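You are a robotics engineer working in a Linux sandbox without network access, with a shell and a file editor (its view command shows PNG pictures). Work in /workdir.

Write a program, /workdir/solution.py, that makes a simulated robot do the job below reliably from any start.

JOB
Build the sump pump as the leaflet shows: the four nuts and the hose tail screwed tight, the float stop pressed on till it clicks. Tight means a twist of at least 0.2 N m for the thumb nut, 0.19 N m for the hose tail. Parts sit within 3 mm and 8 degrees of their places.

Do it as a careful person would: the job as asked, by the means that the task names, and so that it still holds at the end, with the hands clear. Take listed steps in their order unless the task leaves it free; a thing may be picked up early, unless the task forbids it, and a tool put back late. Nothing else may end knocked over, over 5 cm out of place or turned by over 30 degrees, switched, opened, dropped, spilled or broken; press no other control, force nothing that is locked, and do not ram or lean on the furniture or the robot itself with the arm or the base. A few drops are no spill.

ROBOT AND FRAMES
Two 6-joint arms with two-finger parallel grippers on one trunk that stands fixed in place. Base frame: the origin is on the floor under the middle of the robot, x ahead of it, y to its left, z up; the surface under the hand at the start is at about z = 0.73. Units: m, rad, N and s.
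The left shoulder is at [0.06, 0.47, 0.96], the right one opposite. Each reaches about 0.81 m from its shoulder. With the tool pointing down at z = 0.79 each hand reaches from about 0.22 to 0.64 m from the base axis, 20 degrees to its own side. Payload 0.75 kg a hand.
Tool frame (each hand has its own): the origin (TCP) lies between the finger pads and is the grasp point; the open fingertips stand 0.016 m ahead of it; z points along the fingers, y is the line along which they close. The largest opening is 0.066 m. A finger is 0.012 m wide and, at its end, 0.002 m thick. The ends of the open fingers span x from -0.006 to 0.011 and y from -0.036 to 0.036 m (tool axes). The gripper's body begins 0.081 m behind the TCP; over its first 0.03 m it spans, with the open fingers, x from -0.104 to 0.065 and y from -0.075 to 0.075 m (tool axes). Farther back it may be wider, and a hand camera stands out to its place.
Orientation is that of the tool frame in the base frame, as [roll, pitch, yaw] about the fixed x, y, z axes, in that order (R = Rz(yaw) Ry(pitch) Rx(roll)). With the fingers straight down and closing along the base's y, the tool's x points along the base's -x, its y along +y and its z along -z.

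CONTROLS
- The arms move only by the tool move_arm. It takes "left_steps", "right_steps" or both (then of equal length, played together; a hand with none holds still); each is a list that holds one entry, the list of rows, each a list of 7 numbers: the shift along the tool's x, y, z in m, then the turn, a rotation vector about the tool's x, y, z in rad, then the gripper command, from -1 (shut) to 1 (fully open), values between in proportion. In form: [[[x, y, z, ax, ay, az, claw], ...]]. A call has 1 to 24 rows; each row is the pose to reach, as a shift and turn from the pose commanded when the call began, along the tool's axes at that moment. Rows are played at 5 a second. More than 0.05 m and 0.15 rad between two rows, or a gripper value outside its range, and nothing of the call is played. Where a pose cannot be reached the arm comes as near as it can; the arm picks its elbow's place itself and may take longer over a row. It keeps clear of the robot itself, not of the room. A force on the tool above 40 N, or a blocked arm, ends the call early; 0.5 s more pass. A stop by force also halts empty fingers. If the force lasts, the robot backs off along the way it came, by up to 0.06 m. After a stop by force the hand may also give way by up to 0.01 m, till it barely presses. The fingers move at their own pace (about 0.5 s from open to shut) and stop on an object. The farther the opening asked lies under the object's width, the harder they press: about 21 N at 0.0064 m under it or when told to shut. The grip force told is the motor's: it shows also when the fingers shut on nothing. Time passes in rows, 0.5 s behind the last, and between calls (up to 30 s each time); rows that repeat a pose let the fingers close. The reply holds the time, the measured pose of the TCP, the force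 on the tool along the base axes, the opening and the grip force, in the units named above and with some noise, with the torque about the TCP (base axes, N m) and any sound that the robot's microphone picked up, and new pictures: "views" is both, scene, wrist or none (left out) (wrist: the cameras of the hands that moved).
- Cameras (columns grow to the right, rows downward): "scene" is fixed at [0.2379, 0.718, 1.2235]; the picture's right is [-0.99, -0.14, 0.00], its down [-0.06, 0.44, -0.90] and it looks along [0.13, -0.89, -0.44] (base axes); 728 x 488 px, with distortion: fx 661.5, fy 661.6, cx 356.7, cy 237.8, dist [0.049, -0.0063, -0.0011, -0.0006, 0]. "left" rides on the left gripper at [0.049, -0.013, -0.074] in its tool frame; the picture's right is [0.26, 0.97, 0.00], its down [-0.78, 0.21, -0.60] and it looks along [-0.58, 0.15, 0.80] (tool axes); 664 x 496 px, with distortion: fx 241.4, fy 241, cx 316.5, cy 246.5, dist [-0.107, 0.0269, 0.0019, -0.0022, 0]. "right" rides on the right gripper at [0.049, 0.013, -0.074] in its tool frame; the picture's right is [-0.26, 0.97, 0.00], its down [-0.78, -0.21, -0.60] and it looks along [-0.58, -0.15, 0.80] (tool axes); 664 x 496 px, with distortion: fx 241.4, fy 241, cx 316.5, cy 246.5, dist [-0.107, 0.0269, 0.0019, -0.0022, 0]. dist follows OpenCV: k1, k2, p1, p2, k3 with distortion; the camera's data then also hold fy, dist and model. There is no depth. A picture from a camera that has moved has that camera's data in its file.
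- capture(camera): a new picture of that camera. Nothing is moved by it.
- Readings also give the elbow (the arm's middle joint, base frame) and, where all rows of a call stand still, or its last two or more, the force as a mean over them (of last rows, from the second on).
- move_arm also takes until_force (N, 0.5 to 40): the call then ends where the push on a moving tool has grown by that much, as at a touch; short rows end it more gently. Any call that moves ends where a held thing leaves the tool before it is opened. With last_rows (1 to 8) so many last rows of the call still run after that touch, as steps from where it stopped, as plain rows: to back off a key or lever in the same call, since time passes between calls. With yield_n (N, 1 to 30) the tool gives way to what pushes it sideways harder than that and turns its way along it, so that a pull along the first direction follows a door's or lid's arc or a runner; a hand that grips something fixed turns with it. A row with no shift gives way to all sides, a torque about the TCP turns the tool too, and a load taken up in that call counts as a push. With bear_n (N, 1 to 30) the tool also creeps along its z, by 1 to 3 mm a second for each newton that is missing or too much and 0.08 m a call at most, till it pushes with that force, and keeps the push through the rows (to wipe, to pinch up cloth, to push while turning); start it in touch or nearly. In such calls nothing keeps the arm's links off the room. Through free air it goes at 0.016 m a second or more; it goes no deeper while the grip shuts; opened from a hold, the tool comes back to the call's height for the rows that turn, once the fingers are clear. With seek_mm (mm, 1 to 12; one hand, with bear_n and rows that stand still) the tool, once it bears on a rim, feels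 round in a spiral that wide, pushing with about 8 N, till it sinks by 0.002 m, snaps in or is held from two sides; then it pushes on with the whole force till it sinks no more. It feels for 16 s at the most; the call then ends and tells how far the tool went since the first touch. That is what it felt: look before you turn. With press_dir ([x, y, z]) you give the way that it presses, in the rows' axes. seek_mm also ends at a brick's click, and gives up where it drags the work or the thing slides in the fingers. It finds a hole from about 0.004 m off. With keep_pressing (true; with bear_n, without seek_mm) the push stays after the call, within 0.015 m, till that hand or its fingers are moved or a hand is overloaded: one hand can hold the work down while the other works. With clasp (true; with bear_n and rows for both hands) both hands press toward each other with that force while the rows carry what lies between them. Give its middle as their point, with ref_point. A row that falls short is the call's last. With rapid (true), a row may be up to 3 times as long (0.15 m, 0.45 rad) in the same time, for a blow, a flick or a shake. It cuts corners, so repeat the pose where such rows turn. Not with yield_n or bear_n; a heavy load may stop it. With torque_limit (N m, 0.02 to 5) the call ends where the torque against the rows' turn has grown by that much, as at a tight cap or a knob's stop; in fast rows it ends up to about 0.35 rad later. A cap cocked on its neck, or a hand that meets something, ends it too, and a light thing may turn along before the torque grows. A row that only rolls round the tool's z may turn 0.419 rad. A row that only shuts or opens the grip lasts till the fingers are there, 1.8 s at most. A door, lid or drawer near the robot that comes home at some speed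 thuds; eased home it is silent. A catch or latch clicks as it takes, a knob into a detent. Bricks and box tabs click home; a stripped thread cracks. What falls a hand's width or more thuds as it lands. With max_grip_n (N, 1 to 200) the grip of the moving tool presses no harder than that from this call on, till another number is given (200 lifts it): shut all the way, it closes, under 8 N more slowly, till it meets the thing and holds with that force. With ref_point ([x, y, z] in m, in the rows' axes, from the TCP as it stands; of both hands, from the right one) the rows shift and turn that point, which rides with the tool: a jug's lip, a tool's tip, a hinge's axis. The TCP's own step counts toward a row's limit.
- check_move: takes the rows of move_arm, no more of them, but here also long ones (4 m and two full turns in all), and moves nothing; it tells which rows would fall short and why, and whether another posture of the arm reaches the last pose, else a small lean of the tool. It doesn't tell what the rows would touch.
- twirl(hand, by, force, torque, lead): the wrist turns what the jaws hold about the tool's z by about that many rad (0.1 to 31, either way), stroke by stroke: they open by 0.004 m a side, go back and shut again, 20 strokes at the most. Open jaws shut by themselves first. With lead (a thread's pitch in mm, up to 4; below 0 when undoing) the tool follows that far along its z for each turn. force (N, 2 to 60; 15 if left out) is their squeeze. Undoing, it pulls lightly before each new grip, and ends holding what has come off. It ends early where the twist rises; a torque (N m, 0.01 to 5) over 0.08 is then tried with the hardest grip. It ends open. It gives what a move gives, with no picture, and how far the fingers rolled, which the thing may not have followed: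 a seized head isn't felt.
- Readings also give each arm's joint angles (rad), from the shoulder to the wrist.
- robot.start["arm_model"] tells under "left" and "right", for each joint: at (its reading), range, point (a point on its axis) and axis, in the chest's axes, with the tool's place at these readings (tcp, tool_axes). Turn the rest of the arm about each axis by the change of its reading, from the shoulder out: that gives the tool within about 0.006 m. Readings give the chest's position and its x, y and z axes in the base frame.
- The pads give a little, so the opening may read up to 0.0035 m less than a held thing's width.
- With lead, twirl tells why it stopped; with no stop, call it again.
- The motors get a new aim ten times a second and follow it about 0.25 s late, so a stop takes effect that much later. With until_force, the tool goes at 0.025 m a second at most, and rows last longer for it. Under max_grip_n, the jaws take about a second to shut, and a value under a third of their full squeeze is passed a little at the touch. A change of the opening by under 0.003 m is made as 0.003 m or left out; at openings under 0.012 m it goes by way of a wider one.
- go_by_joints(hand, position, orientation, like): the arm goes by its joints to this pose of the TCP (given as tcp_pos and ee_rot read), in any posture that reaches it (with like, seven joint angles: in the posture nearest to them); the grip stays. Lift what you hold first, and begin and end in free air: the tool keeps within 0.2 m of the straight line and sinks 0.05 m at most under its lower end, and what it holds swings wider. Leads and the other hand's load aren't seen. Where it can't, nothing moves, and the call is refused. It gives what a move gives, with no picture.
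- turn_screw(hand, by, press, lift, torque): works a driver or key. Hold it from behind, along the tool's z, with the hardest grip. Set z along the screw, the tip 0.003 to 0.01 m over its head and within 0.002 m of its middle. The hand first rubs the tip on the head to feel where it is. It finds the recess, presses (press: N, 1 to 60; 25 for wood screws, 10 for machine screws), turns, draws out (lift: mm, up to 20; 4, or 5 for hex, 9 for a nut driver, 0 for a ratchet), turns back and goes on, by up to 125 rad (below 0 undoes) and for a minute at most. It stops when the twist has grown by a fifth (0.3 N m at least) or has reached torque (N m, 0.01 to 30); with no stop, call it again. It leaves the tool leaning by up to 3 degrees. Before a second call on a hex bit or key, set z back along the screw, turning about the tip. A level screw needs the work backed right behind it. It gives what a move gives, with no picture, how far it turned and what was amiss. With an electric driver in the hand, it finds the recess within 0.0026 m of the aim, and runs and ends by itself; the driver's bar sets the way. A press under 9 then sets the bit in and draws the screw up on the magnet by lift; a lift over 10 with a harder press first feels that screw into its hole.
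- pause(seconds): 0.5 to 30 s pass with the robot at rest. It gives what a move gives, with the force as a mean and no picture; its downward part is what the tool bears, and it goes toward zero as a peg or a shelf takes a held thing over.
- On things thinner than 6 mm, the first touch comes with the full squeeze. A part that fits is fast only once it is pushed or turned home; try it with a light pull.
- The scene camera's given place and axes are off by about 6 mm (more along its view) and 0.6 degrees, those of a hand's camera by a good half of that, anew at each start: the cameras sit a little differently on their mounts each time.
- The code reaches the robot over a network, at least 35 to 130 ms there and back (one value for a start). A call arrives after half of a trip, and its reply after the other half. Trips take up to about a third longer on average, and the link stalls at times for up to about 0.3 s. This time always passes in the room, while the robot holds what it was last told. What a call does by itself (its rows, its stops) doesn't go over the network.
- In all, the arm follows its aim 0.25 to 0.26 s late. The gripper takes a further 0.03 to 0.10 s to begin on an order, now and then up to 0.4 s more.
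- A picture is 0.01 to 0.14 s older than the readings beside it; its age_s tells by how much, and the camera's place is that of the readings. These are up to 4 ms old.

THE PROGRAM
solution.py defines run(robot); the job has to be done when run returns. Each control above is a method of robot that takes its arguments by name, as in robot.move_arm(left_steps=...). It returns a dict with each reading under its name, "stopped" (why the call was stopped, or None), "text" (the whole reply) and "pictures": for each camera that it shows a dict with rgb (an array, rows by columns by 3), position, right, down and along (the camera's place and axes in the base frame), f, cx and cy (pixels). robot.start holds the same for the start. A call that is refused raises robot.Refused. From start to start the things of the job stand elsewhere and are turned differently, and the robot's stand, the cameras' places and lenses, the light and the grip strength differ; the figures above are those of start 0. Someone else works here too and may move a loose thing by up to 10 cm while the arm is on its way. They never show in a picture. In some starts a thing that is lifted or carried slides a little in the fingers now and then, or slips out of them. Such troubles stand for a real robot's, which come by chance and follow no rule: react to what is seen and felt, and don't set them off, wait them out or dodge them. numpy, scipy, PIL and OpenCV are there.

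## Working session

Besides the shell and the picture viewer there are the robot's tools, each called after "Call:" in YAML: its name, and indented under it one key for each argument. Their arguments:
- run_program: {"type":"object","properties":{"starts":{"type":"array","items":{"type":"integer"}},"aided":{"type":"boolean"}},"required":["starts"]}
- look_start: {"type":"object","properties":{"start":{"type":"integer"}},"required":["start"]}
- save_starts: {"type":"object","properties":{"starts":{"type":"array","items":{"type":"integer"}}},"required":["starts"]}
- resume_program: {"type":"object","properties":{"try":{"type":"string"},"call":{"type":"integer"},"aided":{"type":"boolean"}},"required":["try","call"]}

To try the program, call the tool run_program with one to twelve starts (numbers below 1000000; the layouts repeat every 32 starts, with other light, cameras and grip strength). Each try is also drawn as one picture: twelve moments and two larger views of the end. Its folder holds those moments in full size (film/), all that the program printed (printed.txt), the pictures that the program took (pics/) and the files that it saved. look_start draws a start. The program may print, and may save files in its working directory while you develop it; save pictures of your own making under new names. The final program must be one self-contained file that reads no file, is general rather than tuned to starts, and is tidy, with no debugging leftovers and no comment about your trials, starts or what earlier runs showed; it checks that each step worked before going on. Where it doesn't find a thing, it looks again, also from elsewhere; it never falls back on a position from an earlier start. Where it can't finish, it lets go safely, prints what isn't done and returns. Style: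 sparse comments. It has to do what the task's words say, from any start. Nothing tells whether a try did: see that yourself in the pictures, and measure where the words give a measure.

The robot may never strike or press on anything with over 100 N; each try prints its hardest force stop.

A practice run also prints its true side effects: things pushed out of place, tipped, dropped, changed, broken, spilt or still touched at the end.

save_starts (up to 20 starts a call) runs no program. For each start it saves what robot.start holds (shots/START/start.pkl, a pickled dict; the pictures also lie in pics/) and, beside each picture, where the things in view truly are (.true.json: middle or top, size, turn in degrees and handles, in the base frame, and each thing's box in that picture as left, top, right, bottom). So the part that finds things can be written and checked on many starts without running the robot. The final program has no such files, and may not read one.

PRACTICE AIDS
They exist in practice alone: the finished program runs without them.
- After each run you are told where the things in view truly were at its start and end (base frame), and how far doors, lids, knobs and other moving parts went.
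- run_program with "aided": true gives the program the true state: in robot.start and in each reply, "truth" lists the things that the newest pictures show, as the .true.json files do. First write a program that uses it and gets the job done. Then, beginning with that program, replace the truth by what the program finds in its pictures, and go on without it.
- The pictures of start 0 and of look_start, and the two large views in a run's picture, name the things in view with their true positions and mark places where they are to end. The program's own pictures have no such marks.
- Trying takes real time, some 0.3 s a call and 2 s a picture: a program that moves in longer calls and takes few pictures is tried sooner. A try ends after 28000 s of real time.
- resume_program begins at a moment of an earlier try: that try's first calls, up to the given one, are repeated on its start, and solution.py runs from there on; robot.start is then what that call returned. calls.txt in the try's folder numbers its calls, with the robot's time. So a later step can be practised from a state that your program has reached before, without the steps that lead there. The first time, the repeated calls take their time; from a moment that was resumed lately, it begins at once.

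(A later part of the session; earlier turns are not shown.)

```bash
cd /workdir; wc -l src/*.py; cat solution.py; ls dev
```

```text
   101 src/a_geom.py
   194 src/b_shape.py
   184 src/c_vision.py
    49 src/d_kin.py
   293 src/e_hand.py
   139 src/f_parts.py
   271 src/g_find.py
    77 src/h_foot.py
   237 src/i_bench.py
   267 src/j_handling.py
   383 src/k_fitting.py
  2195 total
exec(open('/workdir/dev/thread1.py').read())
__pycache__
base0.py
build.py
cam.py
closeups.py
collect1.py
collect2.py
collect3.py
data.py
det.py
det2.py
ed.py
errfit.py
far.py
finger_geo.py
fits.py
foot_g.pkl
foot_geo.py
full.py
geo.py
hooks.py
ident.py
lg.py
lib.py
mont.py
offline.py
plan1.py
plan2.py
plot.py
put1.py
rec.py
replay.py
sagfit.py
seed0.py
sum.py
thread1.py
xarm.py
```

```bash
cd /workdir; cat src/a_geom.py src/b_shape.py src/c_vision.py
```

```text
import collections
import copy
import functools
import itertools

import cv2
import numpy as np
from scipy import ndimage
from scipy.optimize import least_squares
from scipy.spatial.transform import Rotation

MM = 0.001
DEG = np.pi / 180
X, Y, Z = np.eye(3)


class Trouble(Exception):
    """A step did not work as planned."""


# ---------------------------------------------------------------- geometry

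def unit(v):
    v = np.asarray(v, float)
    return v / np.maximum(np.linalg.norm(v, axis=-1, keepdims=True), 1e-12)


def norm(v):
    return float(np.linalg.norm(v))


def rot(v):
    return cv2.Rodrigues(np.asarray(v, float).reshape(3))[0]


def rotvec(R):
    return Rotation.from_matrix(R).as_rotvec()


def pose(R=np.eye(3), p=(0, 0, 0)):
    T = np.eye(4)
    T[:3, :3], T[:3, 3] = R, p
    return T


def inv(T):
    return pose(T[:3, :3].T, -T[:3, :3].T @ T[:3, 3])


def apply(T, P):
    return np.asarray(P) @ T[:3, :3].T + T[:3, 3]


def shift(v):
    return pose(p=v)


def turn(v, about=(0, 0, 0)):
    R = rot(v)
    return pose(R, about - R @ about)


def lifted(T, height):
    return shift(Z * height) @ T


def step(x):
    return pose(rot(x[3:]), x[:3])


def gap(A, B):
    """The step, in A's axes, that leads from pose A to pose B."""
    D = inv(A) @ B
    return np.r_[D[:3, 3], rotvec(D[:3, :3])]


def swing(a, b):
    """The shortest rotation vector that takes direction a to direction b."""
    c = np.cross(a, b)
    if norm(c) < 1e-9 and np.dot(a, b) < 0:
        return np.pi * unit(np.cross(a, [0.6, 0.48, 0.64]))
    return unit(c) * np.arctan2(norm(c), np.dot(a, b))


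def angle(a, b):
    return norm(swing(a, b))


def heading(v):
    return np.arctan2(v[1], v[0])


def level(T, z):
    return pose(rot(Z * heading(T[:3, 0])), [*T[:2, 3], z])


def doubt(sigma, T=np.eye(4)):
    """The covariance of a pose T whose six freedoms stray by sigma in the frame that it is given in."""
    R = T[:3, :3].T
    A = np.block([[R, R @ np.cross(T[:3, 3], np.eye(3))], [0 * R, R]]) * sigma
    return A @ A.T


# ---------------------------------------------------------------- shapes

class Shape:
    """A body made of upright tubes and blocks, with the edges that a camera can see of it. Built in mm."""

    def __init__(self):
        self.rings, self.walls, self.lines, self.tubes, self.blocks = [], [], [], [], []
        self.middle, self.paint, self.cache = np.zeros(3), 0, {}

    def ring(self, r, z, at=(0, 0), w=1.0, cord=0.0):
        self.rings.append((*at, z, r, cord, w))
        return self

    def wall(self, r, z0, z1, at=(0, 0), w=1.0, r1=None):
        self.walls.append((*at, z0, r, z1, r if r1 is None else r1, w))
        return self

    def tube(self, r, z0, z1, bore=0.0, at=(0, 0)):
        self.tubes.append((*at, z0, z1, bore, r))
        return self

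    def drum(self, r, z0, z1, bore=0.0, at=(0, 0), w=1.0, ends=(1, 1)):
        self.tube(r, z0, z1, bore, at).wall(r, z0, z1, at, w)
        for z, end in zip((z0, z1), ends):
            if end:
                self.ring(r, z, at, w * end)
                if bore:
                    self.ring(bore, z, at, w * end)
        return self

    def line(self, a, b, w=1.0):
        self.lines.append((*a, *b, w))
        return self

    def frame(self, at, half, z, w=1.0):
        c = [(at[0] + i * half[0], at[1] + j * half[1], z) for i, j in ((1, 1), (-1, 1), (-1, -1), (1, -1))]
        for k in range(4):
            self.line(c[k - 1], c[k], w)
        return self

    def block(self, at, half, z0, z1, yaw=0.0):
        self.blocks.append((*at, z0, z1, *half, yaw))
        return self

    def points(self, spacing):
        """Points along all edges; those of a wall or a cord lie on its axis, with its radius beside them."""
        P, tangent, radius, weight = [], [], [], []

        def put(p, t, r, w):
            P.append(p)
            tangent.append(np.broadcast_to(t, p.shape))
            radius.append(np.broadcast_to(r, len(p)))
            weight.append(np.full(len(p), w))

        def spread(length):
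            n = max(1, int(length / spacing + 0.37))
            return (np.arange(n) + 0.5) / n

        for x, y, z, r, cord, w in self.rings:
            a = 2 * np.pi * spread(max(2 * np.pi * r, 8 * spacing))
            c, s = np.cos(a), np.sin(a)
            put(np.c_[x + r * c, y + r * s, z + 0 * a], np.c_[-s, c, 0 * a], cord, w)
        for x, y, z0, r0, z1, r1, w in self.walls:
            u = spread(abs(z1 - z0) * 0.7)
            for side in (1, -1):
                put(np.c_[x + 0 * u, y + 0 * u, z0 + u * (z1 - z0)], (side * (r1 - r0), 0, z1 - z0),
                    side * (r0 + u * (r1 - r0)), w)
        for *ends, w in self.lines:
            a, b = np.array(ends[:3]), np.array(ends[3:])
            put(a + spread(norm(b - a))[:, None] * (b - a), b - a, 0, w)
        P, tangent, radius, weight = map(np.concatenate, (P, tangent, radius, weight))
        return P * MM, unit(tangent), radius * MM, weight

    def outline(self, eye, spacing):
        grade = int(np.clip(round(2 * np.log2(spacing / MM)), -1, 5))
        if grade not in self.cache:
            self.cache[grade] = self.points(2 ** (grade / 2))
        P, tangent, radius, weight = self.cache[grade]
        P, tangent, weight = P.copy(), tangent.copy(), weight.copy()
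        k = tangent[:, 2] == 0
        P[k] += unit(np.cross(tangent[k], eye - P[k])) * radius[k, None]
        k = ~k & (radius != 0)
        to_eye, r, t = eye - P[k], radius[k], tangent[k]
        flat = np.hypot(to_eye[:, 0], to_eye[:, 1]) + 1e-9
        flare = np.sign(r) * t[:, 0] / t[:, 2]
        c = (abs(r) + flare * to_eye[:, 2]) / flat
        a = heading(to_eye.T) + np.sign(r) * np.arccos(np.clip(c, -1, 1))
        out = np.c_[np.cos(a), np.sin(a), 0 * a]
        P[k] += out * abs(r)[:, None]
        tangent[k] = out * flare[:, None] + Z
        weight[k] *= (abs(c) < 0.97) * np.minimum(1, 1.4 * flat / np.linalg.norm(to_eye, axis=1))
        return P, tangent, weight

    def hides(self, eye, P, slack=0.25):
        """Which of the points the body hides from the eye."""
        P = P / MM
        D = eye / MM - P
        D[abs(D) < 1e-6] = 1e-6
        hidden = np.zeros(len(P), bool)
        (px, py, pz), (dx, dy, dz) = P.T[:, :, None], D.T[:, :, None]

        def slab(p, d, lo, hi, t0=0.0, t1=1.0):
            a, b = (lo + slack - p) / d, (hi - slack - p) / d
            return np.maximum(np.minimum(a, b), t0), np.minimum(np.maximum(a, b), t1)

        if self.tubes:
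            x, y, z0, z1, bore, r = np.array(self.tubes).T
            t0, t1 = slab(pz, dz, z0, z1)
            a, b, c = dx * dx + dy * dy, (px - x) * dx + (py - y) * dy, (px - x) ** 2 + (py - y) ** 2
            t = np.minimum(np.maximum(-b / a, t0), t1)
            far = np.maximum((a * t0 + 2 * b) * t0, (a * t1 + 2 * b) * t1) + c
            hidden |= ((t0 < t1) & ((a * t + 2 * b) * t + c < (r - slack) ** 2) & (far > (bore + slack) ** 2)).any(1)
        if self.blocks:
            x, y, z0, z1, ha, hb, yaw = np.array(self.blocks).T
            c, s = np.cos(yaw), np.sin(yaw)
            t0, t1 = slab(pz, dz, z0, z1)
            t0, t1 = slab((px - x) * c + (py - y) * s, dx * c + dy * s + 1e-9, -ha, ha, t0, t1)
            t0, t1 = slab((py - y) * c - (px - x) * s, dy * c - dx * s + 1e-9, -hb, hb, t0, t1)
            hidden |= (t0 < t1).any(1)
        return hidden

    def distance(self, P):
        """How far each point lies outside the body."""
        px, py, pz = (P / MM).T[:, :, None]
        sides = []
        if self.tubes:
            x, y, z0, z1, bore, r = np.array(self.tubes).T
            rho = np.hypot(px - x, py - y)
            sides.append([np.maximum(rho - r, np.where(bore > 0, bore, -r) - rho), np.maximum(z0 - pz, pz - z1)])
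        if self.blocks:
            x, y, z0, z1, ha, hb, yaw = np.array(self.blocks).T
            c, s = np.cos(yaw), np.sin(yaw)
            sides.append([abs((px - x) * c + (py - y) * s) - ha, abs((py - y) * c - (px - x) * s) - hb,
                          np.maximum(z0 - pz, pz - z1)])
        d = [np.linalg.norm(np.maximum(s, 0), axis=0) + np.minimum(np.max(s, 0), 0) for s in sides]
        return np.hstack(d).min(1) * MM

    def skin(self):
        """Points spread over the body's surface, some 6 mm apart."""
        if 'skin' not in self.cache:
            def span(a, b):
                return np.linspace(a, b, int(abs(b - a) / 7) + 2)
            P = [(x + u * np.cos(a), y + u * np.sin(a), z) for x, y, z0, z1, bore, r in self.tubes
                 for z in span(z0, z1) for u in (span(bore, r) if z in (z0, z1) else [r])
                 for a in np.linspace(0, 2 * np.pi, int(u) + 6, endpoint=False)]
            P += [rot(Z * yaw) @ (u, v, z) + (x, y, 0) for x, y, z0, z1, ha, hb, yaw in self.blocks
                  for u in span(-ha, ha) for v in span(-hb, hb) for z in (z0, z1)]
            self.cache['skin'] = np.array(P) * MM
        return self.cache['skin']

    def bounds(self):
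        if 'bounds' not in self.cache:
            ends = [((x - r, y - r, z0), (x + r, y + r, z1)) for x, y, z0, z1, _, r in self.tubes]
            for x, y, z0, z1, ha, hb, yaw in self.blocks:
                a, b, _ = abs(rot(Z * yaw)) @ (ha, hb, 0)
                ends.append(((x - a, y - b, z0), (x + a, y + b, z1)))
            self.cache['bounds'] = np.min(ends, (0, 1)) * MM, np.max(ends, (0, 1)) * MM
        return self.cache['bounds']


class Group:
    """Shapes that move as one, each with its pose in the group."""

    def __init__(self, members):
        self.members, self.middle = members, members[0][0].middle

    def outline(self, eye, spacing):
        lines = [(T, *shape.outline(apply(inv(T), eye), spacing)) for shape, T in self.members
                 if shape.rings]
        return [np.concatenate(a) for a in zip(*[(apply(T, P), t @ T[:3, :3].T, w) for T, P, t, w in lines])]

    def hides(self, eye, P):
        return np.any([shape.hides(apply(inv(T), eye), apply(inv(T), P)) for shape, T in self.members], 0)


def clearance(balls, things, limit=0.03):
    """The least gap between balls (x, y, z, radius) and things (shape, pose), up to the limit."""
    for shape, T in things:
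        P = apply(inv(T), balls[:, :3])
        lo, hi = shape.bounds()
        near = np.maximum(lo - P, P - hi).max(1) < balls[:, 3] + limit
        if near.any():
            limit = min(limit, (shape.distance(P[near]) - balls[near, 3]).min())
    return limit


def moved(T, balls):
    return np.c_[apply(T, balls[:, :3]), balls[:, 3]]


def skin_balls(shape, T):
    return np.c_[apply(T, shape.skin()), np.zeros(len(shape.skin()))]


# ---------------------------------------------------------------- pictures

WOOD, BLUE, GREEN, RED, YELLOW, GLARE, GREY, DARK = (1 << k for k in range(8))


def chroma(rgb):
    """Logarithms of red over green, of green and of blue over green."""
    tone = np.log(rgb + np.float32(4))
    return tone - tone[..., 1:2] * np.float32([1, 0, 1])


def paints(rgb, wood):
    """The colour classes of pixels, one bit each, judged against the wood as that camera shows it."""
    red, light, blue = np.moveaxis(chroma(rgb) - wood, -1, 0)
    grey = (abs(red + 0.18) < 0.13) & (abs(blue - 0.27) < 0.17)
    classes = ((abs(red) < 0.1) & (abs(blue) < 0.12), (blue > 0.48) & (red < -0.25), (red < -0.42) & (blue < 0.4),
               red > 0.33, (blue < -0.2) & (abs(red) < 0.3), (light > 0.45) & (red < -0.09) & (blue < 0.22), grey,
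               grey & (light < -0.45))
    return sum(c.astype(np.uint8) << k for k, c in enumerate(classes))


def edge_field(rgb):
    """Edges as complex numbers: their size is up to 1, their angle twice that of the edge's normal."""
    tone = np.log(rgb + np.float32(30))
    tone = 2 * tone - tone.mean(-1, keepdims=True)
    gx, gy = (cv2.Sobel(tone, -1, *d, scale=1 / 8) for d in ((1, 0), (0, 1)))
    field = (gx * gx - gy * gy).mean(-1) + 2j * (gx * gy).mean(-1)
    return field / (cv2.dilate(abs(field), np.ones((3, 3))) + 0.022 ** 2)


class View:
    """A picture, the pose of its camera and, for each pixel, how far it sees before it meets the hand."""

    def __init__(self, pic, T=None):
        self.tone = cv2.GaussianBlur(np.asarray(pic['rgb']).astype(np.uint16) * 64, (0, 0), 0.6)
        self.rgb = np.asarray(pic['rgb'])  #D
        self.number = pic.get('number')  #D
        self.f = np.array([pic['f'], pic.get('fy', pic['f'])])
        self.c = np.array([pic['cx'], pic['cy']])
        self.dist = np.array(pic.get('dist', [0.0] * 5), float)
        u, _, v = np.linalg.svd(np.array([pic['right'], pic['down'], pic['along']], float).T)
        self.T = pose(u @ v, pic['position']) if T is None else T
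        self.size = np.array(self.tone.shape[1::-1])
        self.free = np.full(self.tone.shape[:2], 9.0, np.float16)

    def paint(self):
        bits = paints(self.tone / np.float32(64), self.arm.wood)
        return bits | np.roll(bits, 1, 0) | np.roll(bits, -1, 0) | np.roll(bits, 1, 1) | np.roll(bits, -1, 1)

    def field(self):
        return ndimage.gaussian_filter(edge_field(self.tone / np.float32(64)), 0.9) * (self.free > 1)

    def pick(self, image, uv):
        k = np.clip(uv + 0.5, 0, self.size - 1).astype(int)
        return image[k[..., 1], k[..., 0]]

    def lens(self, Q):
        z = np.maximum(Q[..., 2], 1e-4)
        x, y = np.clip(Q[..., 0] / z, -4, 4), np.clip(Q[..., 1] / z, -4, 4)
        k1, k2, p1, p2 = self.dist[:4]
        r2 = x * x + y * y
        s = 1 + r2 * (k1 + k2 * r2)
        return np.stack([x * s + 2 * p1 * x * y + p2 * (r2 + 2 * x * x),
                         y * s + 2 * p2 * x * y + p1 * (r2 + 2 * y * y)], -1) * self.f + self.c

    def project(self, P):
        return self.lens(apply(inv(self.T), P))

    def rays(self, uv):
        K = np.array([[self.f[0], 0, self.c[0]], [0, self.f[1], self.c[1]], [0, 0, 1]])
        n = cv2.undistortPointsIter(np.asarray(uv, float).reshape(-1, 1, 2), K, self.dist, None, None, (3, 30, 1e-6))
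        return unit(np.c_[n[:, 0], np.ones(len(n))]) @ self.T[:3, :3].T

    def at_height(self, uv, z):
        r, eye = self.rays(uv), self.T[:3, 3]
        return eye + r * (z - eye[2]) / np.minimum(r[:, 2:], -1e-3)

    def shows(self, uv, margin=3, depth=1.0):
        inside = ((uv >= margin) & (uv < self.size - 1 - margin)).all(-1)
        return inside & (self.pick(self.free, uv) > depth)

    def sees(self, P, bodies=()):
        """Which points show in the picture, hidden neither by the hand nor by the bodies."""
        Q = apply(inv(self.T), P)
        ok = self.shows(self.lens(Q), 3, Q[:, 2]) & (Q[:, 2] > 0.01)
        for shape, T in bodies:
            ok[ok] = ~shape.hides(apply(inv(T), self.T[:3, 3]), apply(inv(T), P[ok]))
        return ok

    def colours(self, uv):
        flat = np.asarray(uv, np.float32).reshape(-1, 2)
        grid = np.resize(flat, (len(flat) // 512 + 1, 512, 2))
        out = cv2.remap(self.tone, grid, None, cv2.INTER_LINEAR, borderMode=cv2.BORDER_REPLICATE)
        return out.reshape(-1, 3)[:len(flat)].reshape(*np.shape(uv)[:-1], 3) / np.float32(64)


class Outline:
    """The visible edge points of a shape at a pose, and how they move across themselves as the pose changes."""

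    def __init__(self, view, shape, T, others=(), spacing=3.0):
        C = inv(view.T) @ T
        eye = inv(C)[:3, 3]
        P, tangent, weight = shape.outline(eye, spacing * norm(eye - shape.middle) / view.f[0])
        ok = view.sees(apply(T, P), [(shape, T), *others])
        self.index = np.flatnonzero(ok)  #D
        self.P, self.weight, self.Q = P[ok], weight[ok], apply(C, P[ok])
        self.uv = view.lens(self.Q)
        self.slope = slope = np.stack([view.lens(self.Q + 1e-5 * a) - self.uv for a in C[:3, :3].T], -1) / 1e-5
        _, cell, crowd = np.unique(self.uv // min(spacing, 4) @ [1, 1000], return_inverse=True, return_counts=True)
        self.weight *= np.minimum(1, 1.7 / crowd[cell])
        self.along = unit(np.einsum('nij,nj->ni', slope, tangent[ok]))
        self.normal = self.along[:, ::-1] * [1, -1]
        g = np.einsum('ni,nij->nj', self.normal, slope)
        self.J = np.c_[g, np.cross(self.P, g)]


class Edges(Outline):
    """An outline with the picture's edge strength across each of its points."""

    def __init__(self, view, shape, T, reach, others=()):
        super().__init__(view, shape, T, others)
        self.d = np.arange(-reach, reach + 0.1, 0.5)
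        across = np.r_[self.d[0] - [1, 0.5], self.d, self.d[-1] + [0.5, 1]]
        grid = (self.uv[:, None, None] + across[:, None, None] * self.normal[:, None, None]
                + np.array([-2.0, -1, 0, 1, 2])[:, None] * self.along[:, None, None])
        tone = view.colours(grid).mean(2) + 45
        tone /= tone.mean(1, keepdims=True)
        change = (tone[:, 4:] - tone[:, :-4] + 2 * (tone[:, 3:-1] - tone[:, 1:-3])) / 4
        grey = change.mean(-1)
        S = np.sqrt(grey ** 2 + 4 * ((change - grey[..., None]) ** 2).mean(-1))
        S *= view.shows(grid[:, 2:-2, 2], 1, self.Q[:, 2:])
        lo, mid, hi = S[:, :-2], S[:, 1:-1], S[:, 2:]
        contrast = mid / tone[:, 3:-3].mean(-1)
        self.peak = ((mid > lo) & (mid >= hi) & (lo > 0) & (hi > 0)) * contrast ** 2 / (contrast ** 2 + 0.03 ** 2)
        self.peak *= np.sqrt(mid / (ndimage.maximum_filter1d(S, 13, axis=1)[:, 1:-1] + 1e-9))
        self.where = self.d[1:-1] + 0.25 * (hi - lo) / np.maximum(2 * mid - lo - hi, 1e-9) * (self.peak > 0)

    def match(self, expected, spread):
        """Where each point's edge probably lies, and how sure that is."""
        p = self.peak * np.exp(-0.5 * ((self.where - expected[:, None]) / spread) ** 2)
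        s = p.sum(1)
        return (p * self.where).sum(1) / (s + 1e-9), s / (s + 0.15)

    def support(self, tolerance=0.8):
        if not len(self.P):
            return np.zeros(0)
        return (self.peak * np.exp(-0.5 * (self.where / tolerance) ** 2)).max(1)


class Fit:
    """A pose found in pictures: score is the mean support of its edges, count their number, cov its covariance."""

    def __init__(self, T, score, count, cov):
        self.T, self.score, self.count, self.cov = T, score, count, cov
        self.p, self.axis = T[:3, 3], T[:3, 2]


def fit(views, shape, T, sigma, spreads=(4, 2, 1), prior=None, others=()):
    """Lay a shape on the pictures' edges. sigma (six values or a covariance): how far it may stray from the prior."""
    prior = T if prior is None else prior
    sigma = np.asarray(sigma, float)
    info = np.diag(sigma ** -2.0) if sigma.ndim == 1 else np.linalg.inv(sigma)
    H = info
    for spread in spreads:
        edges = [e for e in (Edges(v, shape, T, int(2.5 * spread + 2), others) for v in views) if len(e.P)]
        if not edges:
            break
        x, off = np.zeros(6), gap(prior, T)
        for s in spread * np.array([1, 1, 0.85, 0.7, 0.6]):
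            H, b = info.copy(), -info @ off
            for e in edges:
                d, sure = e.match(e.J @ x, s)
                w = e.weight * sure / (1 + s * s)
                H += e.J.T @ (e.J * w[:, None])
                b += e.J.T @ (w * d)
            x = np.linalg.solve(H, b)
        T = T @ step(x)
    edges = [Edges(v, shape, T, 4, others) for v in views]
    count = sum(e.weight.sum() for e in edges)
    return Fit(T, sum(e.weight @ e.support() for e in edges) / (count + 4), count, np.linalg.inv(H))
```

```bash
cd /workdir; cat src/d_kin.py src/e_hand.py src/f_parts.py
```

```text
# ---------------------------------------------------------------- kinematics

UPPER, CRANK, FORE, HAND = 0.30585, 0.19596, 0.3, 0.1997
LOW = np.array([-2.98, -1.74, CRANK + 0.27, -2.98, 0.25, -2.98])
HIGH = np.array([2.98, 1.2217, 3.03, 2.98, 2.12, 2.98])
SPARE = np.array([0.05, 0.02, 0.13, 0.1, 0.05, 0.1])
DOWN = np.diag([-1.0, 1, -1])


def links(shoulder, q):
    """The tool's pose, and a point on each joint's axis with that axis."""
    R0 = rot(Z * q[0])
    R2 = R0 @ rot(Y * (q[1] + q[2]))
    R3 = R2 @ rot(Z * q[3])
    R5 = R3 @ rot(Y * q[4]) @ rot(Z * q[5])
    elbow = shoulder + UPPER * R0 @ [np.sin(q[1] + CRANK), 0, np.cos(q[1] + CRANK)]
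    wrist = elbow + FORE * R2[:, 2]
    points = np.array([shoulder, shoulder, elbow, wrist, wrist, wrist])
    axes = np.array([Z, R0[:, 1], R0[:, 1], R2[:, 2], R3[:, 1], R5[:, 2]])
    return pose(R5, wrist + HAND * R5[:, 2]), points, axes


def jacobian(shoulder, q, point):
    _, points, axes = links(shoulder, q)
    return np.c_[np.cross(axes, point - points), axes].T


def solve(shoulder, T):
    """The joint angles for tool poses, elbow up; NaN where the arm is too short."""
    x, y, z = np.moveaxis(T[..., :3, 3] - HAND * T[..., :3, 2] - shoulder, -1, 0)
    c = (x * x + y * y + z * z - UPPER ** 2 - FORE ** 2) / (2 * UPPER * FORE)
    yaw, bend = np.arctan2(y, x), np.arccos(np.where(abs(c) < 1, c, np.nan))
    lean = np.arctan2(np.hypot(x, y), z) - np.arctan2(FORE * np.sin(bend), UPPER + FORE * c)
    cy, sy, cp, sp = np.cos(yaw), np.sin(yaw), np.cos(lean + bend), np.sin(lean + bend)
    forearm = np.stack([cy * cp, sy * cp, -sp, -sy, cy, 0 * c, cy * sp, sy * sp, cp], -1)
    M = forearm.reshape(*np.shape(c), 3, 3) @ T[..., :3, :3]
    return np.stack([yaw, lean - CRANK, bend + CRANK, np.arctan2(M[..., 1, 2], M[..., 0, 2]),
                     np.arccos(np.clip(M[..., 2, 2], -1, 1)), np.arctan2(M[..., 2, 1], -M[..., 2, 0])], -1)


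def strain(shoulder, T, spare=0):
    """How awkward tool poses are; infinite near a joint's limit, a straight elbow or a straight wrist."""
    q = solve(shoulder, T)
    inside = ((q > LOW + spare * SPARE) & (q < HIGH - spare * SPARE)).all(-1)
    _, _, elbow, twist, wrist, roll = np.moveaxis(abs(q), -1, 0)
    cost = 2 * np.maximum(0, 0.8 - elbow) + 0.15 * twist + np.maximum(0, 0.5 - wrist)
    return np.where(inside, cost + 0.05 * roll + 0.4 * np.maximum(0, roll - 2.2), np.inf)


# ---------------------------------------------------------------- the hand

OPEN = 0.0661
TIP, EYE = np.array([2.7, 0, 16.2]) * MM, np.array([49, 0, -74]) * MM
PITCH = np.array([0, 1, 1, 0, 1, 0], bool)
# Cross-sections of a finger: z, x from, x to, y from, y to (mm, y counted from the pad).
FINGER = np.array([(16.2, -2.3, 7.7, 0, 1.8), (-25, -15.7, 16.4, 3.5, 18.5), (-38, -22, 19, 4.5, 23),
                   (-50, -28, 29, 5, 24), (-62, -29, 30, 6, 25), (-72, -22, 23, 7, 25)])


def finger_corners(section, width, side):
    z, x0, x1, y0, y1 = section
    return np.array([(x, side * (width / MM / 2 + y), z) for x, y in ((x0, y0), (x1, y0), (x1, y1), (x0, y1))]) * MM


def finger_edges(width):
    shape = Shape()
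    for side in (1, -1):
        tip, root = (finger_corners(s, width, side) / MM for s in FINGER[:2])
        shape.line(tip[0], tip[1], 4).line(tip[0], root[0]).line(tip[2], root[2])
    return shape


def finger_section(z):
    return [np.interp(-z, -FINGER[:, 0], v) for v in FINGER.T]


def finger_depth(view, tool, width):
    """For each pixel the depth at which it meets a finger, rather too near than too far."""
    depth, slices = np.full(view.free.shape, 9.0, np.float32), []
    levels = np.r_[np.linspace(16.2, -25, 10), -31, -38, -44, -50, -56, -62, -72]
    for side, pair in itertools.product((1, -1), zip(levels, levels[1:])):
        P = np.vstack([finger_corners(finger_section(z), width, side) for z in pair])
        P = P[:, None, None] + np.linspace(0, 1, 4)[:, None] * (P[None, :, None] - P[:, None, None])
        Q = apply(inv(view.T) @ tool, P.reshape(-1, 3))
        slices.append((Q[:, 2].min(), cv2.convexHull(np.round(np.clip(view.lens(Q), -2000, 2000)).astype(np.int32))))
    for near, hull in sorted(slices, key=lambda s: -s[0]):
        cv2.fillConvexPoly(depth, hull, near)
    depth[-45:] = 0
    return cv2.erode(depth, np.ones((5, 5), np.uint8)).astype(np.float16)


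@functools.cache
def hand_balls(millimetres):
    """Balls that cover the hand at an opening."""
    balls = []
    for z, side in itertools.product((16.2, 12, 8, 3, -2, -8, -15, -23, -31, -39, -48, -58, -70), (1, -1)):
        c = finger_corners(finger_section(z), millimetres * MM, side)
        for a, b in zip(c, np.roll(c, 1, 0)):
            n = int(norm(b - a) / (0.004 + (16 - z) * 8e-5)) + 1
            balls += [(*(a + (b - a) * k / n) / MM, 0) for k in range(n)]
    balls += [(x, y, -95, 15) for x in (-11, 11) for y in range(-64, 65, 16)]
    balls += [(0, 0, z, 33) for z in range(-115, -230, -20)]
    balls += [(x, y, -84, 14) for x in (32, 52) for y in (-13, 13)]
    balls += [(x, y, z, 18) for x, z in ((-50, -122), (-72, -118), (-92, -104), (-95, -125)) for y in (-14, 14)]
    return np.array(balls) * MM


def ahead(P):
    """Which points, given in the tool's frame, the hand's camera has in view in front of the fingers."""
    x, y, z = np.moveaxis(P - EYE, -1, 0)
    return (x > -0.48 * z) & (x < 0.15 * z) & (abs(y) < 1.1 * z)


def upward(T):
    return T[:3, 2] if T[2, 2] > 0.9 else Z


class Arm:
    """One arm. Poses are true poses: joint offsets and the camera's mount are corrected, friction is led."""

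    def __init__(self, robot, name):
        self.robot, self.name = robot, name
        start, side = robot.start, 1 if name == 'left' else -1
        self.shoulder = np.array(start['chest position']) + (0.06, 0.47 * side, 0)
        self.signs = np.array([-side, 1, 1, -side, 1, -side])
        self.offsets = np.zeros(6)
        # Where each joint rests beside its command after a move backward and after a move forward.
        self.lag = np.array([[6, 33, 17, 3, 3, 6], [-6, 8, 1, -3, -1, -6]]) * 1e-3
        self.way = np.ones(6, int)
        self.opening, self.load, self.heard, self.wood = OPEN, None, '', None
        self.read(start)
        self.command, self.synced = self.T, False
        self.mount = self.named_mount = inv(self.T) @ View(start['pictures'][name]).T
        self.fingers = 0.7

    @property
    def q(self):
        return self.reading + self.offsets

    @property
    def T(self):
        return links(self.shoulder, self.q)[0]

    def read(self, reply):
        q = np.array(reply[self.name + '_joint angles'])[[0, 1, 3, 4, 5, 6]] * self.signs
        T = links(self.shoulder, q)[0]
        R = Rotation.from_euler('xyz', reply[self.name + '_ee_rot']).as_matrix()
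        weight = np.array([6.0] * 3 + [1.2] * 3)
        J = jacobian(self.shoulder, q, T[:3, 3]) * weight[:, None]
        error = np.r_[reply[self.name + '_tcp_pos'] - T[:3, 3], rotvec(R @ T[:3, :3].T)] * weight
        self.reading = self.aim = q + np.linalg.solve(J.T @ J + np.eye(6), J.T @ error)
        self.width, self.moment = reply[self.name + '_grip_width'], np.array(reply[self.name + '_moment'])
        self.heard += str(reply.get('heard', ''))
        self.reply = reply  #D

    def sync(self):
        """Make the commanded pose known by naming it outright."""
        T = links(self.shoulder, np.clip(self.reading - self.lag.mean(0), LOW, HIGH - 0.01))[0]
        self.read(self.robot.go_by_joints(hand=self.name, position=T[:3, 3].tolist(),
                                          orientation=Rotation.from_matrix(T[:3, :3]).as_euler('xyz').tolist()))
        self.command, self.synced = T, True

    def send(self, poses, openings, **options):
        rows = [[*gap(self.command, T).tolist(), float(2 * w / OPEN - 1)] for T, w in zip(poses, openings)]
        reply = self.robot.move_arm(**{self.name + '_steps': [rows]}, **options)
        self.read(reply)
        self.command, self.opening = poses[-1], openings[-1]
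        note(self, reply)  #D
        if reply['stopped'] or 'out of reach' in reply['text']:
            self.command, self.synced = links(self.shoulder, self.reading)[0], False
            raise Trouble(f"the {self.name} arm: {reply['stopped'] or 'out of reach'}")

    def drive(self, orders, openings, **options):
        """Command these joint angles one after the other, in rows that are short enough."""
        poses, widths = [self.command], []
        for order, width in zip(orders, np.broadcast_to(openings, len(orders))):
            order[1:3] = min(order[1], HIGH[1] - 0.003), max(order[2], CRANK + 0.15)
            last, x = poses[-1], gap(poses[-1], links(self.shoulder, order)[0])
            n = int(max(norm(x[:3]) / 0.048, norm(x[3:]) / 0.145) / (3 if options.get('rapid') else 1)) + 1
            poses += [last @ step(x * k / n) for k in range(1, n + 1)]
            widths += [min(width, OPEN)] * n
        for k in range(0, len(widths), 24):
            self.send(poses[k + 1:k + 25], widths[k:k + 24], **options)

    def play(self, path, opening=None, touching=False):
        """Move through joint angles. In free air the friction is learnt anew."""
        if np.isnan(path).any():
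            raise Trouble(f'the {self.name} arm cannot reach a pose')
        aim, orders, moving = self.aim, [], np.zeros(6, bool)
        for q in np.asarray(path) - self.offsets:
            far = abs(q - aim) > 0.0012
            self.way, aim, moving = np.where(far, q > aim, self.way), np.where(far, q, aim), moving | far
            orders.append(q - np.where(moving | touching & PITCH, self.lag[self.way, range(6)], self.lag.mean(0)))
        self.drive(orders, self.opening if opening is None else opening)
        if touching:
            self.aim = np.where(moving | PITCH, aim, self.aim)
        elif self.synced:
            error = np.clip(self.reading - q, -0.02, 0.02) * moving
            self.lag[self.way, range(6)] += 0.35 * error
            self.lag[1 - self.way, range(6)] += 0.15 * error

    def roll(self, q, rolls, openings):
        """Roll the wrist briskly about joint angles q; the other joints are led back to q while the fingers are open."""
        far = abs(q - self.q) > 0.002
        self.way = np.where(far, q > self.q, self.way)
        lags = [np.where(far & (width > 0), self.lag[self.way, range(6)], self.lag.mean(0)) for width in openings]
        self.drive(q - self.offsets - lags + np.outer(rolls, np.eye(6)[5]), openings, rapid=True)

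    def clasp(self, opening, **options):
        """Move only the fingers."""
        aim = self.aim
        self.send([self.command] * 2, [min(opening, OPEN)] * 2, **options)
        self.aim = aim

    def line(self, T, pace):
        start = self.T
        x = gap(start, T)
        n = int(max(norm(x[:3]) / pace, norm(x[3:]) / (4 * pace))) + 1
        return solve(self.shoulder, np.array([start @ step(x * k / n) for k in range(1, n + 1)]))

    def go(self, T, pace=0.02, **options):
        self.play(self.line(T, pace), **options)

    def rise(self, height, pace=0.007):
        """Go straight up, as far as the arm reaches."""
        path = self.line(lifted(self.T, height), pace)
        path = path[np.cumprod(path[:, 2] > CRANK + 0.16) > 0]
        if len(path):
            self.play(path)

    def height(self, goal):
        """How far the load is above a pose."""
        return (self.T @ self.load.held - goal)[:3, 3] @ upward(goal)

    def over(self, goal, height):
        """The tool's pose that holds the load so far above a pose."""
        return shift(upward(goal) * height) @ goal @ inv(self.load.held)

    def settle(self, T, point=TIP, within=0.0005, tries=3, pace=0.006):
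        """Go to a pose and correct until a point of the hand is there; False if the hand is held up above it."""
        lag = self.lag.copy()
        for k in range(tries + 3):
            self.go(T, pace)
            error = apply(self.T, point) - apply(T, point)
            if k and error[2] > max(0.005, 0.85 * above):
                self.lag = lag
                return False
            if norm(error * (1, 1, 0.4)) < (within if k < tries - 1 else max(2 * within, 0.0015)):
                break
            above = error[2]
        return True

    def balls(self):
        """Balls that cover the hand and what it holds."""
        if self.load:
            return np.vstack([hand_balls(int(self.width / MM)), skin_balls(self.load.kind.shape, self.load.held)])
        return hand_balls(round(self.opening / MM))

    def route(self, goal, things, margin=0.015):
        """A way for the joints that keeps the hand off the things, over higher and higher detours."""
        balls, ends = self.balls(), (self.q, goal)

        def room(q):
            return clearance(moved(links(self.shoulder, q)[0], balls), things, margin)

        def raised(q, height):
            T = lifted(links(self.shoulder, q)[0], height)
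            inward = unit((self.shoulder - T[:3, 3]) * (1, 1, 0))
            for back in np.arange(0, 0.2, 0.005):
                if strain(self.shoulder, shift(inward * back) @ T) < np.inf:
                    return solve(self.shoulder, shift(inward * back) @ T)
            return q

        spots = [(links(self.shoulder, q)[0][:3, 3], room(q) - 0.003) for q in ends]
        top = max(p[2] for p, _ in spots)
        best = (-np.inf, None)
        for height in (None, 0, 0.02, 0.05, 0.08, 0.12, 0.17):
            stops = [] if height is None else [raised(q, top + height - p[2]) for q, (p, _) in zip(ends, spots)]
            stops, path = [ends[0], *stops, ends[1]], []
            for a, b in zip(stops, stops[1:]):
                x = gap(links(self.shoulder, a)[0], links(self.shoulder, b)[0])
                n = int(max(norm(x[:3]) / 0.012, abs(b - a).max() / 0.06)) + 1
                path += [a + (b - a) * k / n for k in range(1, n + 1)]
            worst = 0
            for q in path:
                p = links(self.shoulder, q)[0][:3, 3]
                need = min(margin, *(gap0 + 0.15 * norm(p - p0) for p0, gap0 in spots))
                worst = min(worst, room(q) - need)
                if worst < best[0]:
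                    break
            best = max(best, (worst, path), key=lambda b: b[0])
            if worst == 0:
                break
        if best[0] < -0.01:
            raise Trouble(f'the {self.name} arm finds no free way')
        return best[1]

    def travel(self, T, things, opening=None):
        goal = solve(self.shoulder, T)
        if np.isnan(goal).any():
            raise Trouble(f'the {self.name} arm cannot reach a pose')
        if not self.synced:
            self.sync()
        self.opening = max(self.opening, opening or 0)
        path = self.route(goal, things)
        n = len(path)
        self.play([path[k] for k in range(n) if k < 1 or k >= n - 2 or (n - k) % 2 == 0] + path[-1:], opening)

    def viewpoint(self, point, things, distance, along=-Z, spins=range(0, 360, 20)):
        """The handiest tool pose that shows a point above the fingers from about this direction, or None."""
        ray = self.mount[:3, :3] @ unit([0, -0.5, 1])
        out = unit((point - self.shoulder) * (1, 1, 0))
        q0, options = self.q, []
        for lean, spin in itertools.product((0, 0.15, 0.3, 0.5, 0.75, 1.1), spins):
            v = unit(along + lean * out)
            R = rot(v * spin * DEG) @ rot(swing(-Z, v)) @ rot(Z * heading(out)) @ DOWN @ rot(swing(ray, Z))
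            T = pose(R, point - v * distance - R @ self.mount[:3, 3])
            if strain(self.shoulder, T) < np.inf:
                q = solve(self.shoulder, T)
                options.append((5 * lean + 0.3 * abs(q - q0).max() + 0.3 * abs(q[3]), T))
        for _, T in sorted(options, key=lambda o: o[0]):
            if clearance(moved(T, self.balls()), things) > 0.015:
                return T

    def picture(self):
        view = View(self.robot.capture(camera=self.name)['pictures'][self.name], self.T @ self.mount)
        view.arm, view.reading, view.width = self, self.reading, self.width
        view.free = finger_depth(view, self.T, self.width)
        return view

    def find_fingers(self, view):
        """Correct the camera's mount by where the fingertips show, if they show better than before."""
        bare = copy.copy(view)
        bare.T, bare.free = self.named_mount, np.full_like(view.free, 9)
        shape, sigma = finger_edges(view.width), [0.005] * 3 + [0.004] * 3
        best = max((fit([bare], shape, shift(d), sigma, (8, 5, 3, 2, 1, 1), np.eye(4))
                    for d in itertools.product((-0.005, 0, 0.005), repeat=3)), key=lambda f: f.score)
        log('fingers', self.name, best.score, best.T[:3, 3] / MM)  #D
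        if best.score > self.fingers:
            self.mount, self.fingers = inv(best.T) @ self.named_mount, best.score


# ---------------------------------------------------------------- the pump's parts

TABLE, BOARD, PLATE = 0.730, 0.742, 0.754
BOARD_HALF = np.array([0.16, 0.4])
STUDS = [(47, 47), (-47, 47), (-47, -47), (47, -47)]
ROD, OUTLET = (-98, 0), (88, 0)
TILTS = (0, 5, -5, 12, -12, 24, -24, 36, -36, 48, -48, 60, -60, 75, -75, 90, -90, 110, -110, 135, -135)


def foot_shape():
    s = Shape().block((-5, 0), (120, 68), -12, -2.1).block((-5, 0), (114, 62), -12, 0)
    s.frame((-5, 0), (119.85, 67.85), -2.15, 0.6)
    s.frame((0, -56), (30.2, 6.1), 0.1).frame((90, -34), (18.1, 6.1), 0.1)
    s.tube(24.6, 0, 17.2, 4.4).ring(24.6, 17.2).ring(4.4, 17.2)
    for at in STUDS:
        s.drum(7.8, 0, 17.2, at=at).drum(2.7, 17.2, 59.5, at=at, ends=(0, 0)).ring(2, 60.7, at)
    s.drum(9, 0, 7, at=ROD).drum(4, 7, 82, at=ROD, ends=(0, 0.5)).drum(2.8, 82, 92, at=ROD, ends=(0, 1))
    return s


def add_lugs(s, radius, height, bore, half, rib):
    for at in STUDS:
        yaw = heading(at)
        R = rot(Z * yaw)
        s.drum(radius, 0, height, bore, at, ends=(0.4, 1)).block((R @ (46, 0, 0))[:2], (14, half), 0, rib, yaw)
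        for y, (z, w) in itertools.product((half, -half), ((0.5, 0.4), (rib, 1))):
            s.line(R @ (37, y, z), R @ (57, y, z), w)
    return s


def casing_shape():
    s = Shape().tube(36, 0, 23.6, 30).tube(36, 0, 19.1, 24.8).tube(36, 0, 3, 14.8).wall(36, 0, 23.6).ring(36, 1, w=0.4)
    s.ring(36, 23.6).ring(29.9, 23.6).ring(24.8, 19.1).ring(14.8, 3).ring(29.9, 19.1, w=0.4).ring(24.8, 3, w=0.4)
    s.tube(18, 0, 33, 10.3, OUTLET).wall(18, 0, 33, OUTLET).drum(15.8, 33, 43.7, 10.3, OUTLET, ends=(0, 1))
    s.block((53, 0), (19, 11.8), 0, 15.3)
    for y, z in itertools.product((11.8, -11.8), (1, 15.3)):
        s.line((36, y, z), (72, y, z), 0.5)
    return add_lugs(s, 8.9, 23.9, 3.4, 4, 20.9)


def motor_shape():
    s = Shape().drum(35.8, 0, 6, ends=(0.4, 0.7)).drum(28.9, 6, 62, ends=(1, 0)).drum(28.9, 62, 73.6, ends=(1, 0.7))
    return add_lugs(s.tube(25, 0, 77.9).ring(25, 77.9, w=0.7).ring(9, 78), 10.8, 5.8, 3.5, 8.2, 5.8)


def grip(width, z, at=(0, 0), azimuth=0, cost=0.0):
    """Where the fingertips take a part: they close along its y, turned by the azimuth (mm, degrees)."""
    return pose(rot(Z * azimuth * DEG), np.array([*at, z]) * MM), width * MM, cost


class Kind:
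    """A sort of part. Its origin is the middle of its underside; a round one may be turned about its z at will."""

    def __init__(self, name, paint, shape, grips, round=True, number=1, rack=None, two_way=False):
        self.name, self.paint, self.shape, self.round, self.number = name, paint, shape, round, number
        low, high = shape.bounds()
        self.height, self.radius = high[2], abs(np.r_[low[:2], high[:2]]).max()
        shape.middle, shape.paint = Z * self.height / 2, paint
        self.lying = max(np.arange(90, 115) * DEG, key=lambda a: ((shape.skin() - shape.middle) @ rot(Y * a)[2]).min())
        self.grips, self.rack, self.two_way = grips, rack, two_way
        self.racked = rack and Group([(shape, np.eye(4)), (rack[1], np.eye(4))])

    def shown(self, held):
        """The share of its edges that the hand's camera sees in front of the fingers; 0 if it is too near."""
        eye = apply(inv(held), EYE)
        P, _, weight = self.shape.outline(eye, 0.006)
        seen = ahead(apply(held, P)) & ~self.shape.hides(eye, P)
        return weight @ seen / weight.sum() * (self.shape.distance(eye[None])[0] > 0.035)

    def grasps(self):
        """Poses of the tool on the part, each with the width between the fingers and a cost."""
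        grasps = []
        for (G, width, cost), tilt in itertools.product(self.grips, TILTS if self.round else TILTS[:11]):
            deeper = np.interp(abs(tilt), (48, 75), (0, 0.003))
            tool = G @ pose(rot(Y * tilt * DEG) @ DOWN) @ shift(Z * deeper - TIP)
            shown = 1 if self.round else self.shown(inv(tool))
            balls = moved(tool, hand_balls(round(width / MM) + 2))
            if shown > 0.15 and clearance(balls, [(self.shape, np.eye(4))]) > 0:
                grasps.append((tool, width, cost + abs(tilt) / 40 + 2 * max(0, 1 - shown / 0.3)))
        return grasps


class Part:
    """held: its pose in a hand; place: its pose on the foot, once fitted; unsure: it has to be looked at again."""

    def __init__(self, kind, T):
        self.kind, self.T, self.shape = kind, T, kind.shape
        self.arm = self.held = self.taken = self.place = None
        self.unsure = self.lost = False
        self.score = self.width = self.relays = 0
        self.sightings, self.goal = [], None

    @property
    def body(self):
        return self.kind.shape, self.T

    @property
    def middle(self):
        return apply(self.T, self.kind.shape.middle)

    def near(self, T):
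        x = gap(T, self.T)
        return norm(x[:3]) < 0.006 and angle(T[:3, 2], self.T[:3, 2]) < 0.15 and (self.kind.round or abs(x[5]) < 0.1)


FOOT = Kind('pump foot', GREY, foot_shape(), [grip(52.6, 7, azimuth=a) for a in range(0, 360, 30)], round=False)
SHAFT = Kind('ceramic shaft', GREY | WOOD | GLARE, Shape().drum(4, 0, 74, ends=(0.5, 0.5)), [grip(8, 52)], two_way=True,
             rack=(0.0002, Shape().drum(10.7, 0, 11.3, ends=(0.5, 0.5))))
SCREEN = Kind('inlet screen', GREY, Shape().drum(28.9, 0, 17, 27.1, ends=(0.5, 1)), [grip(57.8, 7)], two_way=True)
BUSH = Kind('thrust bush', YELLOW | GLARE, Shape().drum(8.4, 0, 9, 5.2, ends=(0.5, 1)), [grip(16.8, 3.5)], two_way=True)
CASING = Kind('pump casing', BLUE, casing_shape(),
              [grip(8, 10, np.multiply(at, 0.7), heading(at) / DEG) for at in STUDS]
              + [grip(11.2, 11, at, a + flip, 0.2) for at, a in (((0, 30.4), 0), ((0, -30.4), 0), ((-30.4, 0), 90))
                 for flip in (0, 180)]
              + [grip(17.8, 13, at, heading(at) / DEG + a, 0.2) for at in STUDS for a in (0, 25, -25, 50, -50)]
              + [grip(36, 22, OUTLET, a, 0.4) for a in (0, 30, -30, 60, -60)], round=False)
IMPELLER = Kind('impeller', GREY, Shape().tube(21.9, 0, 9).ring(21.9, 1.5).drum(12.4, 14.4, 42.3, ends=(1, 0.7))
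                .tube(11.15, 0, 44, 4.2).ring(11.15, 44, w=0.7).ring(4.2, 44),
                [grip(24.8, 28), grip(24.8, 35, cost=0.3)])
SEAL = Kind('casing seal', RED, Shape().tube(29.3, 1.6, 3.4, 24.5).tube(27.8, 0, 5, 26)
            .ring(26.9, 2.5, cord=2.65).ring(26.9, 2.5, cord=-2.65), [grip(5, 1, (0, 27)), grip(5, 1, (0, -27))], two_way=True,
            rack=(0.010, Shape().block((0, 17), (28, 5), -10, 0).block((0, -17), (28, 5), -10, 0)))
MOTOR = Kind('pump motor', DARK, motor_shape(), [grip(57.8, 48, azimuth=a) for a in range(0, 360, 15)], round=False)
WASHER = Kind('stud washer', GREY, Shape().tube(8.9, 0, 2, 3.5).ring(8.9, 2).ring(3.55, 2).ring(8.9, 0, w=0.3),
              [grip(17.8, -3), grip(17.8, 0.3, cost=0.5)], number=4, two_way=True, rack=(0.008, Shape().tube(5.5, -8, 0).tube(2.7, 0, 4)))
NUT = Kind('thumb nut', YELLOW | GLARE, Shape().drum(12.75, 4, 14, 3.2, ends=(0.7, 1)).drum(7, 0, 4, 3.2, ends=(1, 0)), [grip(25.5, 7)], number=4)
VALVE = Kind('check valve', RED, Shape().tube(9.7, 0, 3).ring(9.7, 2.7).drum(4.8, 3, 33.8, ends=(0.3, 0.7)),
             [grip(9.6, 26)])
TAIL = Kind('hose tail', GREY, Shape().drum(20.6, 0, 16.6, ends=(0.7, 1)).tube(10.5, 16.6, 22)
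            .tube(11.25, 22, 48, 7.8).wall(12.1, 22, 44, w=0.6).ring(11.25, 48).ring(7.8, 48),
            [grip(41, 7), grip(22.6, 30, cost=0.5)])
FLOAT = Kind('switch float', YELLOW, Shape().drum(21, 4.5, 31, ends=(0.7, 0.7)).tube(16, 0, 36.2, 4.6)
             .ring(16, 36.2).ring(6.35, 36.2).ring(16, 0).ring(6.35, 0),
             [grip(42, 17), grip(42, 26, cost=0.3)])
STOP = Kind('float stop', GREEN, Shape().drum(8.9, 0, 13.6, ends=(0.7, 0.5)).tube(7, 0, 15.8).ring(7, 15.8, w=0.7).ring(3.3, 0),
            [grip(17.8, 6)])
```

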